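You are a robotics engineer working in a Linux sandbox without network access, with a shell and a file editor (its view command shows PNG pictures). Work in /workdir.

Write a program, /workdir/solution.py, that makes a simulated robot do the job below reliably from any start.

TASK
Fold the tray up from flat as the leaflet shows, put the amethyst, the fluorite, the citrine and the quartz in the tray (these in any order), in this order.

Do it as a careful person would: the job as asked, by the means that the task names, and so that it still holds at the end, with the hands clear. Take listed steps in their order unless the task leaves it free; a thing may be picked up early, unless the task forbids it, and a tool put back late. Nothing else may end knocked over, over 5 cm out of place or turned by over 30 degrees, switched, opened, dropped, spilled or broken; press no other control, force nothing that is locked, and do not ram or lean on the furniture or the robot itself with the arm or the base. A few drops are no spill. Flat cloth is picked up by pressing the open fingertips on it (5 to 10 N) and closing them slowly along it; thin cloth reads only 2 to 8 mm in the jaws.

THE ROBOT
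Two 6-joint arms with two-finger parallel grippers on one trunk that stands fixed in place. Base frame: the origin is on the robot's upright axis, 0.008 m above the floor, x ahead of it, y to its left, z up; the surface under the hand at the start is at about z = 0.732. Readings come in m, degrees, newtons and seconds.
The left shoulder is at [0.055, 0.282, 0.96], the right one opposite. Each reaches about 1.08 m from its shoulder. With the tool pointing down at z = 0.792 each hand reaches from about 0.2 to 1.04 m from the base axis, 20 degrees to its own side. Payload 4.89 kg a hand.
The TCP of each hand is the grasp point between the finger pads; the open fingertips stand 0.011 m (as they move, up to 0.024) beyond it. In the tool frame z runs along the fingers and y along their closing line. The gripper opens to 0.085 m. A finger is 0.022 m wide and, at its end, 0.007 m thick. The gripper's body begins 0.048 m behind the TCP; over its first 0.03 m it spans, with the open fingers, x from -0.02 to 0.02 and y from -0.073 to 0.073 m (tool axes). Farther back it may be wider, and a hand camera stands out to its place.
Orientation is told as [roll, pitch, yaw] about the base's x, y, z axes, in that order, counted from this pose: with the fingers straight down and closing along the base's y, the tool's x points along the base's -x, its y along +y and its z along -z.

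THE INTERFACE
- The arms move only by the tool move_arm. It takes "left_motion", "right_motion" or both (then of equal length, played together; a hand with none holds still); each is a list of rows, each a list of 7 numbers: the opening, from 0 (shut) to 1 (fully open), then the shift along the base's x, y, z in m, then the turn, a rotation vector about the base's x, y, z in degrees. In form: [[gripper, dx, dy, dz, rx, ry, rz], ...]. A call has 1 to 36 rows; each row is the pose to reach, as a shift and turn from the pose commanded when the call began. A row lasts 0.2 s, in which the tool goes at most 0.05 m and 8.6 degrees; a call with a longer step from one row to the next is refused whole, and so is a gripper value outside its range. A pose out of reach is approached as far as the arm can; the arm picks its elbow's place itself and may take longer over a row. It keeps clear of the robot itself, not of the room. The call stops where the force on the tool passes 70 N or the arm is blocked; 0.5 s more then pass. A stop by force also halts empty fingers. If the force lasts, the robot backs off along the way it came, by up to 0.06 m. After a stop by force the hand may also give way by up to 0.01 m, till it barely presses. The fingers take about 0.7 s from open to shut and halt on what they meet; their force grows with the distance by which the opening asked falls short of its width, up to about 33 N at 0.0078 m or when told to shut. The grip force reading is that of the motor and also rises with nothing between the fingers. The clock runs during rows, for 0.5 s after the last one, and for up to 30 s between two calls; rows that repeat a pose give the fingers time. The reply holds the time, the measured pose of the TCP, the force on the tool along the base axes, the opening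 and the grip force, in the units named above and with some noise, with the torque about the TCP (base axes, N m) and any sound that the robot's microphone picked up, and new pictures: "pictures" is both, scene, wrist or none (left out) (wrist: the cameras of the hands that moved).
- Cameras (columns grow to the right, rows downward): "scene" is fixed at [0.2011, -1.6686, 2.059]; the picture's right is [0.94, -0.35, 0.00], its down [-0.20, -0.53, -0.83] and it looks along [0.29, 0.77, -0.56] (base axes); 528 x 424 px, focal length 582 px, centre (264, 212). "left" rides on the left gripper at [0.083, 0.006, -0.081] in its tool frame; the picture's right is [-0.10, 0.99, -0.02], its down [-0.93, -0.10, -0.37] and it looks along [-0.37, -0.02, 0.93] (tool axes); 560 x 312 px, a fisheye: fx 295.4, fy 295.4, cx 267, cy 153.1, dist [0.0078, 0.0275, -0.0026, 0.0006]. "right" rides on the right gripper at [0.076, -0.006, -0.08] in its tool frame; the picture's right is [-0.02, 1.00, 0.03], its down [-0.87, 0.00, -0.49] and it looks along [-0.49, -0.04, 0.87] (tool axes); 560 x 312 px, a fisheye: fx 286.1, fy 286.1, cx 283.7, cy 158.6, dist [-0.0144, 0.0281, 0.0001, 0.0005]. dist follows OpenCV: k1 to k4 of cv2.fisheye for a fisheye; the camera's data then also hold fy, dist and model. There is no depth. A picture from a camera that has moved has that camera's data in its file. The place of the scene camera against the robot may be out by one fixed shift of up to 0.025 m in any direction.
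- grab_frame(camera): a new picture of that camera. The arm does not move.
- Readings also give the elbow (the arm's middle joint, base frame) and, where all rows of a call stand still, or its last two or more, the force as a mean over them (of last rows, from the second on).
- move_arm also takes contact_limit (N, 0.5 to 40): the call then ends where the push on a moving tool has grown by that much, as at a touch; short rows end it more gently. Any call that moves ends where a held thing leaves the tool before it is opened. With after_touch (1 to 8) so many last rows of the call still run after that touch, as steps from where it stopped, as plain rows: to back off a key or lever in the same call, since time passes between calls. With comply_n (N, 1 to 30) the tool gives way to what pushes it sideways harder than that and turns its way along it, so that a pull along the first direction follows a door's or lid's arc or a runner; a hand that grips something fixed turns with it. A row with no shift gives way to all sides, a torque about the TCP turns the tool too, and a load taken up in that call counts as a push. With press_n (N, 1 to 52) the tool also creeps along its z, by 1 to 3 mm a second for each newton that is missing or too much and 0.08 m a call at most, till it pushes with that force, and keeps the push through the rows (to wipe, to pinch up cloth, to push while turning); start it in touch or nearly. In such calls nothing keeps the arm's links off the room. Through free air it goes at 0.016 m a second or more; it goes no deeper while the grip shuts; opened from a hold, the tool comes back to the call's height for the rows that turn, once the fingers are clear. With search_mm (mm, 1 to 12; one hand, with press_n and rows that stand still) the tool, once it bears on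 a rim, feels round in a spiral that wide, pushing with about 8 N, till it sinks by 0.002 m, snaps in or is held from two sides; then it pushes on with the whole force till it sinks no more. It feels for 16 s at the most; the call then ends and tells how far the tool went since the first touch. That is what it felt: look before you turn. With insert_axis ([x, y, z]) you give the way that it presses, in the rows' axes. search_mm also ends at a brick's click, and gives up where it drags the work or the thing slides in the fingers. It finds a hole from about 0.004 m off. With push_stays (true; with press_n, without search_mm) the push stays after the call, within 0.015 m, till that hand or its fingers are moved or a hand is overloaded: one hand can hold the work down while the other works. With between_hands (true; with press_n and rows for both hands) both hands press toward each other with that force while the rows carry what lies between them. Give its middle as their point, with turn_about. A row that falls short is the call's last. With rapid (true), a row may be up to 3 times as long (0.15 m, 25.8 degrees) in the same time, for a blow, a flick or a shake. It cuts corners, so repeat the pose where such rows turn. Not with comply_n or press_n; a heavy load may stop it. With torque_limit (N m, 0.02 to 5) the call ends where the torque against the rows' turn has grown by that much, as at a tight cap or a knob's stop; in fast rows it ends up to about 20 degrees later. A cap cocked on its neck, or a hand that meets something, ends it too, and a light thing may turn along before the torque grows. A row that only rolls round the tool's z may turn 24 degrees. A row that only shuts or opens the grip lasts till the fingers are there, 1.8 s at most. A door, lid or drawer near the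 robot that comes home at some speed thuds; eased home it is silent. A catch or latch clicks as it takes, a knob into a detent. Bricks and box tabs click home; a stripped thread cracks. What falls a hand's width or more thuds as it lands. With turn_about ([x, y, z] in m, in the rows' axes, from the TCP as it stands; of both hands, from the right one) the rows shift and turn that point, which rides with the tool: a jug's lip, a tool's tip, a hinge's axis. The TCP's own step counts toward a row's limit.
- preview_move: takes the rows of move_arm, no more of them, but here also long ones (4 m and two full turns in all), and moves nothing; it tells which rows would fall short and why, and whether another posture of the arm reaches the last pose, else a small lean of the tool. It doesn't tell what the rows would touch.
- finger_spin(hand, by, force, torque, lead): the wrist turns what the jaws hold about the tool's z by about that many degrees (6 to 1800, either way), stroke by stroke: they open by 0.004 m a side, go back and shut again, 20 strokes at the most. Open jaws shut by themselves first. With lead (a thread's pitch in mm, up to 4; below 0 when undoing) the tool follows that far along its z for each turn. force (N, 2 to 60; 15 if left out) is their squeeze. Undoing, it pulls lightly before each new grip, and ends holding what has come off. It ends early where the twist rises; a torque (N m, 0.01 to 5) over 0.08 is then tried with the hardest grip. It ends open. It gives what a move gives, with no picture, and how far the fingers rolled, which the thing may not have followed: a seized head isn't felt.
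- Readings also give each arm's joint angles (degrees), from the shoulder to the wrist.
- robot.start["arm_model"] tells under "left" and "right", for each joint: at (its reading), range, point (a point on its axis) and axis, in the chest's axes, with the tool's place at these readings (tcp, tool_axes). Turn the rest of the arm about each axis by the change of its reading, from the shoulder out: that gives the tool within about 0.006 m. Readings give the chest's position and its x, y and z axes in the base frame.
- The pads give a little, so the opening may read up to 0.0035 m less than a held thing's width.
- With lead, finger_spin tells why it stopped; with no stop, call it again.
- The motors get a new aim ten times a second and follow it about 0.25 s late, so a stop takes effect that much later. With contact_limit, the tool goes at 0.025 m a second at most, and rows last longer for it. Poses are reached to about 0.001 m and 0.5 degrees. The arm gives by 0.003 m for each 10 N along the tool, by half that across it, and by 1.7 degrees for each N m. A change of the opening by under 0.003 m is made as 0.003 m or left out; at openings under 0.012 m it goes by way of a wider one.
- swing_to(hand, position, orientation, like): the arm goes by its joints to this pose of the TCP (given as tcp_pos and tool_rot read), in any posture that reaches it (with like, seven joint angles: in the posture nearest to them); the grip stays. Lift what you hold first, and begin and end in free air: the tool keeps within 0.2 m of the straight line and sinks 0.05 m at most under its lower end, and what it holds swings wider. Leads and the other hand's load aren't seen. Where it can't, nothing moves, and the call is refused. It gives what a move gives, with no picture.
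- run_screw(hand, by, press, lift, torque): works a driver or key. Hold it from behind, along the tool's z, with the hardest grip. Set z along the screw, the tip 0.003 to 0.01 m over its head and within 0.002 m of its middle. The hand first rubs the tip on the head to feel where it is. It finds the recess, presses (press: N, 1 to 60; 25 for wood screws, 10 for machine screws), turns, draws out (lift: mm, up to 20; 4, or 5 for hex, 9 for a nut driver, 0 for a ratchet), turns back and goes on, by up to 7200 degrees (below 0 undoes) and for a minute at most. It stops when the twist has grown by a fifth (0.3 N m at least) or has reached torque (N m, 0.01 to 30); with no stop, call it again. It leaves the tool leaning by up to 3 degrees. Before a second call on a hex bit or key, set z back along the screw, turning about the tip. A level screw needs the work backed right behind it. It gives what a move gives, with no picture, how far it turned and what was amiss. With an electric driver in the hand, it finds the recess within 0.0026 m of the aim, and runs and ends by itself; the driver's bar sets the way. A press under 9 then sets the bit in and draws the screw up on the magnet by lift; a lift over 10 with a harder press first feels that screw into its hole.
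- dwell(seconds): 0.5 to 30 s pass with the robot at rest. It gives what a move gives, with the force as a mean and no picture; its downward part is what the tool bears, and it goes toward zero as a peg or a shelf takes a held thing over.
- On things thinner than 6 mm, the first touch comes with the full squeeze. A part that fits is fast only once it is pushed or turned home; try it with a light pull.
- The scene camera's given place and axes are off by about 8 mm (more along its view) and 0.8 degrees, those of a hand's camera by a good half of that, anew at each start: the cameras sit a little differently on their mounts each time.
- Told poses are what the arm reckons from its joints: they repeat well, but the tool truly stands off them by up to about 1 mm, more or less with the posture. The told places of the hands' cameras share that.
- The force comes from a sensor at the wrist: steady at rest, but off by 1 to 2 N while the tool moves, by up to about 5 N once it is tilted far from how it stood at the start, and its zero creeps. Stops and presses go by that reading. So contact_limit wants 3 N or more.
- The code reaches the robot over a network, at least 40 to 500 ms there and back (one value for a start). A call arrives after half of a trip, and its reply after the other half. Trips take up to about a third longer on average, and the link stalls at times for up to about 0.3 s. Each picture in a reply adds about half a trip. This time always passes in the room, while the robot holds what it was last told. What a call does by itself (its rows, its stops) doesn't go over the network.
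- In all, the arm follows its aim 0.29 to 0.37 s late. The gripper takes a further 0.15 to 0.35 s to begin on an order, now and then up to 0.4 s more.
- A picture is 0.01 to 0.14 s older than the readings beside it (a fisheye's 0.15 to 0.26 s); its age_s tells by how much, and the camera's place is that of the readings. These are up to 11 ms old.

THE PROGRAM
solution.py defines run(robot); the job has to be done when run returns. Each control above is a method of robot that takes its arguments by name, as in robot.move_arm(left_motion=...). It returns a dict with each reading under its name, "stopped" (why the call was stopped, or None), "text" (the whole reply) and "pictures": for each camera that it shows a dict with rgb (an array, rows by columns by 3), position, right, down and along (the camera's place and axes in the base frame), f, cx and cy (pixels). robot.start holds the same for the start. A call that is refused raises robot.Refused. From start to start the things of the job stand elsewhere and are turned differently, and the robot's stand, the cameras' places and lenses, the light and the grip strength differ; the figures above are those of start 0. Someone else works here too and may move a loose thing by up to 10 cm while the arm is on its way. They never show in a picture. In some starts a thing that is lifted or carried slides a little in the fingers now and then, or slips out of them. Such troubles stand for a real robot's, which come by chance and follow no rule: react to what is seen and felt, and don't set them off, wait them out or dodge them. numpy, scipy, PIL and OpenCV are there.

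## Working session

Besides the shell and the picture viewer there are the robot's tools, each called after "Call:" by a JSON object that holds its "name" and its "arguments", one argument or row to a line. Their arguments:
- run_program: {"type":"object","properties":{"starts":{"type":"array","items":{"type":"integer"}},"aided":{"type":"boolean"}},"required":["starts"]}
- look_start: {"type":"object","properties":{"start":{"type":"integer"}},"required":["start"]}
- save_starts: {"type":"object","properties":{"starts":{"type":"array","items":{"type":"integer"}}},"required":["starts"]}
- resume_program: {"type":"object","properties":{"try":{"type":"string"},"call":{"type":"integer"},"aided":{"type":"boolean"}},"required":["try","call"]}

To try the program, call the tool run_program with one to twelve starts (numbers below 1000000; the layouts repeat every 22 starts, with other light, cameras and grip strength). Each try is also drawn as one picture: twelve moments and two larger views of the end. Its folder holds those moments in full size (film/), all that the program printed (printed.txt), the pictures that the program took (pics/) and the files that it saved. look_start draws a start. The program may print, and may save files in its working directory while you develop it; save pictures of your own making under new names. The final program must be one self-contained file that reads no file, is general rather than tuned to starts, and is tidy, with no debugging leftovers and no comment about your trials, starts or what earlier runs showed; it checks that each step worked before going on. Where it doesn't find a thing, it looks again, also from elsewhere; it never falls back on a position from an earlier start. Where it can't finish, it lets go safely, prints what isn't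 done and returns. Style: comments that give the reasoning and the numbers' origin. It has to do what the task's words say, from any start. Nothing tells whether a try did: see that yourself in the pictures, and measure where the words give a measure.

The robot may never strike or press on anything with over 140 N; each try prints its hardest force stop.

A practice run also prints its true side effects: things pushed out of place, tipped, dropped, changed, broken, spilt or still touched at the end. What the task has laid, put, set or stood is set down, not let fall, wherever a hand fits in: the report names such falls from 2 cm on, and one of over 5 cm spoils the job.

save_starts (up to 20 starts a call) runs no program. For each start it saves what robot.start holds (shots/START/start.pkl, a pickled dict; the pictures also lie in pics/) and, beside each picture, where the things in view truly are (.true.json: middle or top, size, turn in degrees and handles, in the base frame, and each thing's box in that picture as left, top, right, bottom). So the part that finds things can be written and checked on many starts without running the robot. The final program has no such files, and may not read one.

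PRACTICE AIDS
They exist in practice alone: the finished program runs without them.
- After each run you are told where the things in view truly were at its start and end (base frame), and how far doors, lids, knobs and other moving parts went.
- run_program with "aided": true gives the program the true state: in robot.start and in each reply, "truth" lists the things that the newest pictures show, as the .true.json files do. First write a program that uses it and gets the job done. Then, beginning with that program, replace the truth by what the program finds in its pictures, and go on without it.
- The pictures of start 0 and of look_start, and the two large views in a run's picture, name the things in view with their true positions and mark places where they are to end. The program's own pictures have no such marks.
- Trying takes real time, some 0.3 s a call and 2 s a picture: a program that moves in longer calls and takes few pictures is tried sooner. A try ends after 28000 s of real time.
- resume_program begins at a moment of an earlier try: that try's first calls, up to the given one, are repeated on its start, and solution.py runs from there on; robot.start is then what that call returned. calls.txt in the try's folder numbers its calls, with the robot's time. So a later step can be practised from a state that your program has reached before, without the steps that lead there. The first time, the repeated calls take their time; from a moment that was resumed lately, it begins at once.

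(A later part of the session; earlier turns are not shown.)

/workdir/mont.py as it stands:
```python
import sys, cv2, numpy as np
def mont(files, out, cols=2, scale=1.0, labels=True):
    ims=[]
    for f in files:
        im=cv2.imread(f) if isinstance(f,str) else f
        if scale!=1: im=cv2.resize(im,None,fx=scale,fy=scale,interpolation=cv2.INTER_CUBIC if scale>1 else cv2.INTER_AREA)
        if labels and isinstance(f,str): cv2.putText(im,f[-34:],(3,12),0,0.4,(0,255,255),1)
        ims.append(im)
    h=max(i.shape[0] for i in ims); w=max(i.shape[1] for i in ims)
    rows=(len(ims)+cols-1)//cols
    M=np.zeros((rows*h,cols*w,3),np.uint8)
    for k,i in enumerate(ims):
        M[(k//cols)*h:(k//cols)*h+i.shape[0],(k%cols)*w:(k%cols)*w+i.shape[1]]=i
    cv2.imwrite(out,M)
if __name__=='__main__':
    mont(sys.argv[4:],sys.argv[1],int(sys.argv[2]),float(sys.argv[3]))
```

```bash
cd /workdir; cat runs/059_*/printed.txt runs/060_*/printed.txt runs/061_*/printed.txt | wc -c; python3 mont.py tmp/m.png 4 0.68 $(for d in runs/059_* runs/060_* runs/061_*; do ls $d/pics/*.png | tail -1; done); grep -v "move_arm$\|grab_frame$" runs/061_start77014/calls.txt; awk 'NR>1{printf "%s:%.1f%s ", $1, $2-p, ($4=="move_arm"?"":substr($4,1,1))} {p=$2}' runs/061_start77014/calls.txt | cut -c1200-2300; echo; ls runs/061_start77014/pics/*.png | xargs -n1 basename | tr '\n' ' '
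```

```text
0
109 276.3 s dwell
136 366.8 s dwell
204 548.9 s dwell
238 631.8 s dwell
60:1.9 161:0.2g 162:3.2 163:5.6 164:2.5 165:2.8 166:2.1 167:0.2g 168:3.6 169:5.7 170:2.3 171:2.0 172:2.3 173:0.2g 174:3.6 175:2.9 176:1.7 177:3.7 178:2.8 179:1.7 180:3.5 181:5.7 182:2.5 183:1.7 184:2.5 185:0.2g 186:2.3 187:2.3 188:2.7 189:0.2g 190:4.3 191:4.3 192:2.4 193:1.9 194:0.2g 195:3.5 196:5.7 197:2.4 198:1.7 199:2.6 200:0.2g 201:3.5 202:4.1 203:3.7 204:10.7d 205:4.1 206:1.9 207:1.9 208:2.0 209:1.7 210:1.7 211:1.6 212:2.1 213:1.5 214:1.4 215:1.5 216:1.5 217:1.4 218:2.2 219:1.9 220:2.7 221:1.7 222:2.2 223:2.5 224:2.4 225:1.7 226:1.9 227:2.5 228:2.7 229:0.2g 230:3.3 231:4.3 232:2.5 233:1.9 234:0.2g 235:3.3 236:4.1 237:3.7 238:10.7d 239:4.1 240:1.9 241:1.9 242:2.0 243:1.7 244:1.7 245:1.6 246:2.1 247:1.5 248:1.4 249:1.3 250:2.1 251:1.5 252:2.2 253:1.8 254:2.3 255:1.7 256:2.2 257:2.5 258:2.5 259:1.7 260:1.9 261:1.4 262:4.3 263:2.7 264:0.3g 265:2.1 266:0.2g 267:4.4 268:2.7 269:2.4 270:3.1 271:2.3 272:1.7 273:4.0 274:0.3g 275:4.0 276:4.3 277:0.2g 278:3.2 279:0.2g 280:3.3 281:3.5 282:3.7 283:1.6 284:3.5 285:3.5 286:2.3 287:2.1 288:1.9 289:1.7 290:1.4 291:4.7 292:4.7 293:0.2g 294:4.1 295

000_left.png 000_right.png 000_scene.png 003_left.png 005_right.png 007_left.png 008_right.png 011_left.png 012_right.png 016_left.png 018_left.png 022_right.png 025_right.png 033_right.png 037_left.png 039_left.png 057_left.png 058_right.png 061_left.png 062_right.png 064_left.png 065_right.png 069_right.png 080_right.png 089_right.png 104_right.png 116_right.png 118_right.png 126_right.png 130_right.png 136_right.png 144_right.png 158_right.png 162_right.png 167_right.png 176_right.png 182_right.png 189_right.png 193_left.png 199_left.png 206_left.png 212_left.png 226_left.png 230_right.png 235_right.png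 242_right.png 273_left.png 278_left.png 311_right.png 313_right.png 321_right.png 324_left.png 327_left.png 342_right.png 345_left.png 347_left.png 362_right.png 364_right.png 366_right.png 379_right.png 381_right.png 383_right.png 395_right.png 
```

View /workdir/tmp/m.png

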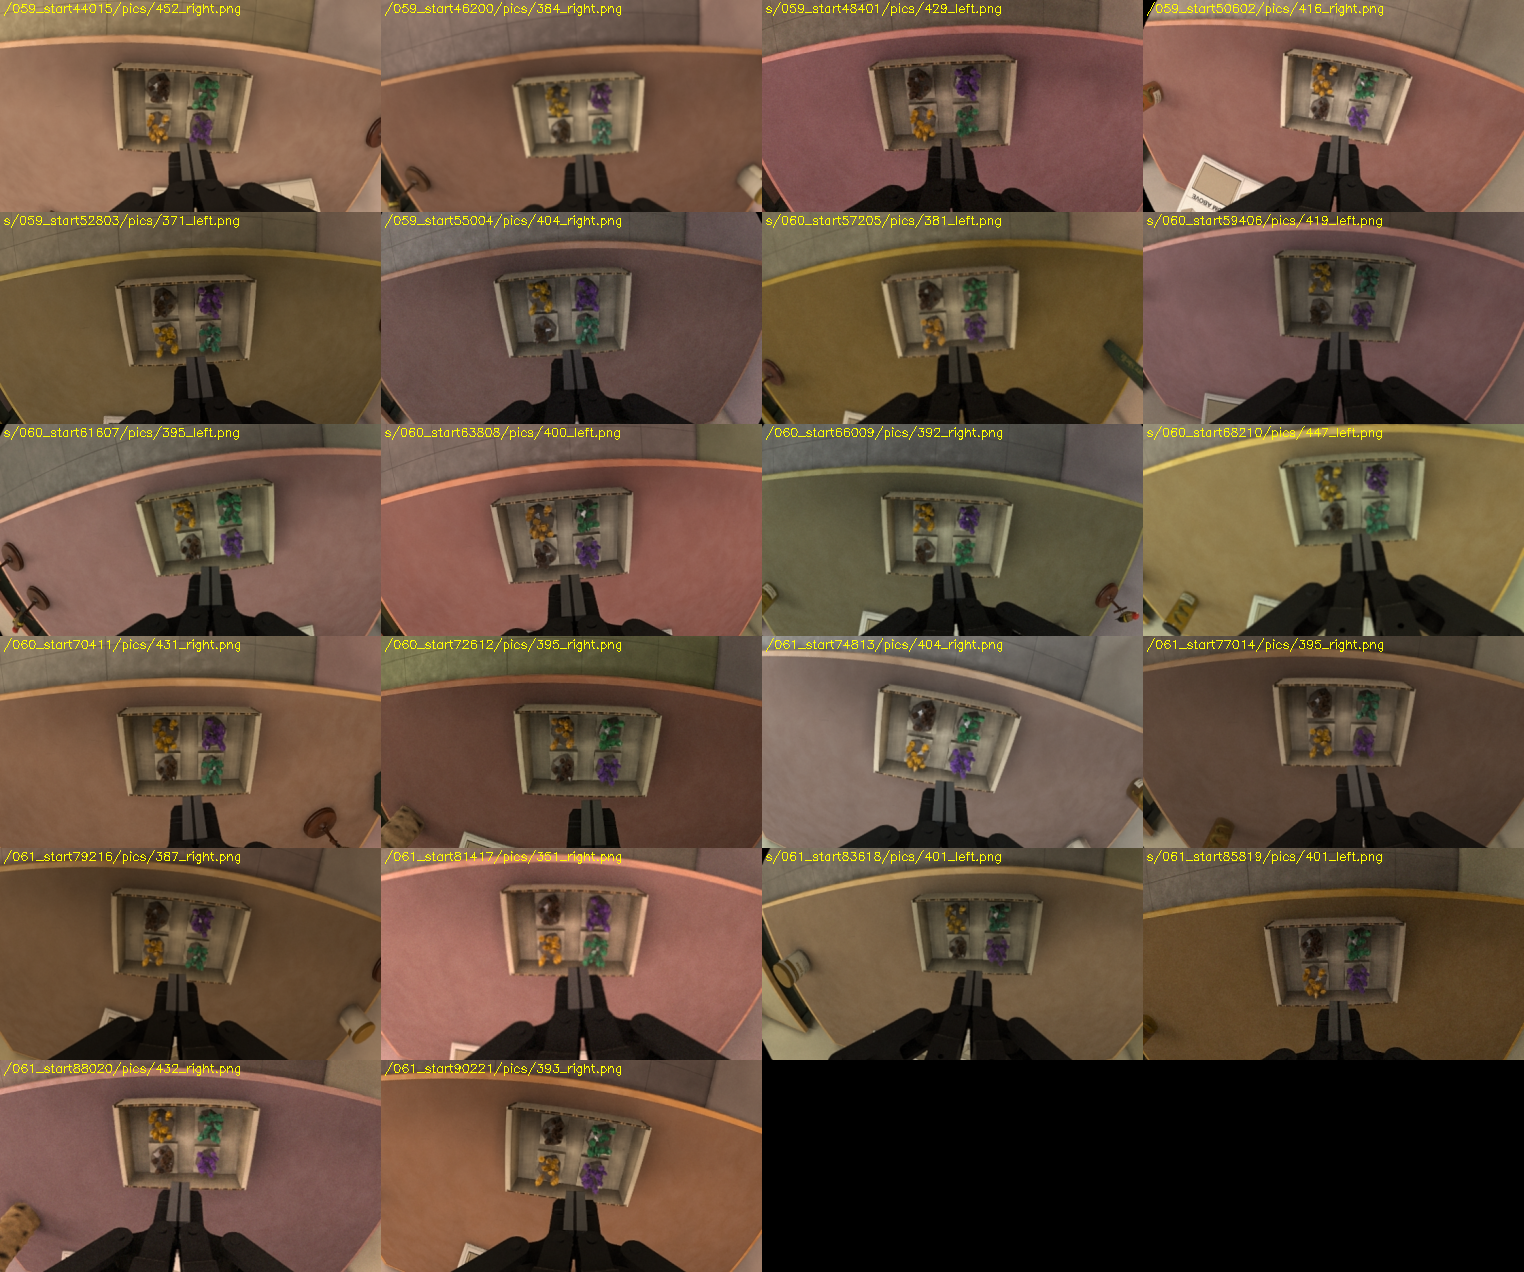

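```bash
cd /workdir && md5sum solution.py && wc -l solution.py && python3 -m py_compile solution.py && echo compiled && grep -nE "open\(|truth|pickle|imwrite|np\.load|\.save\(" solution.py | head; grep -nE "^(import|from) " solution.py
```

```text
bfda5ed2a1dd44bb4647738a69fbd7d2  solution.py
1599 solution.py
compiled
14:import copy
15:import re
16:from collections import namedtuple
17:from contextlib import suppress
18:from functools import partial
20:import cv2
21:import numpy as np
22:from scipy import ndimage, optimize
23:from scipy.spatial.transform import Rotation
```

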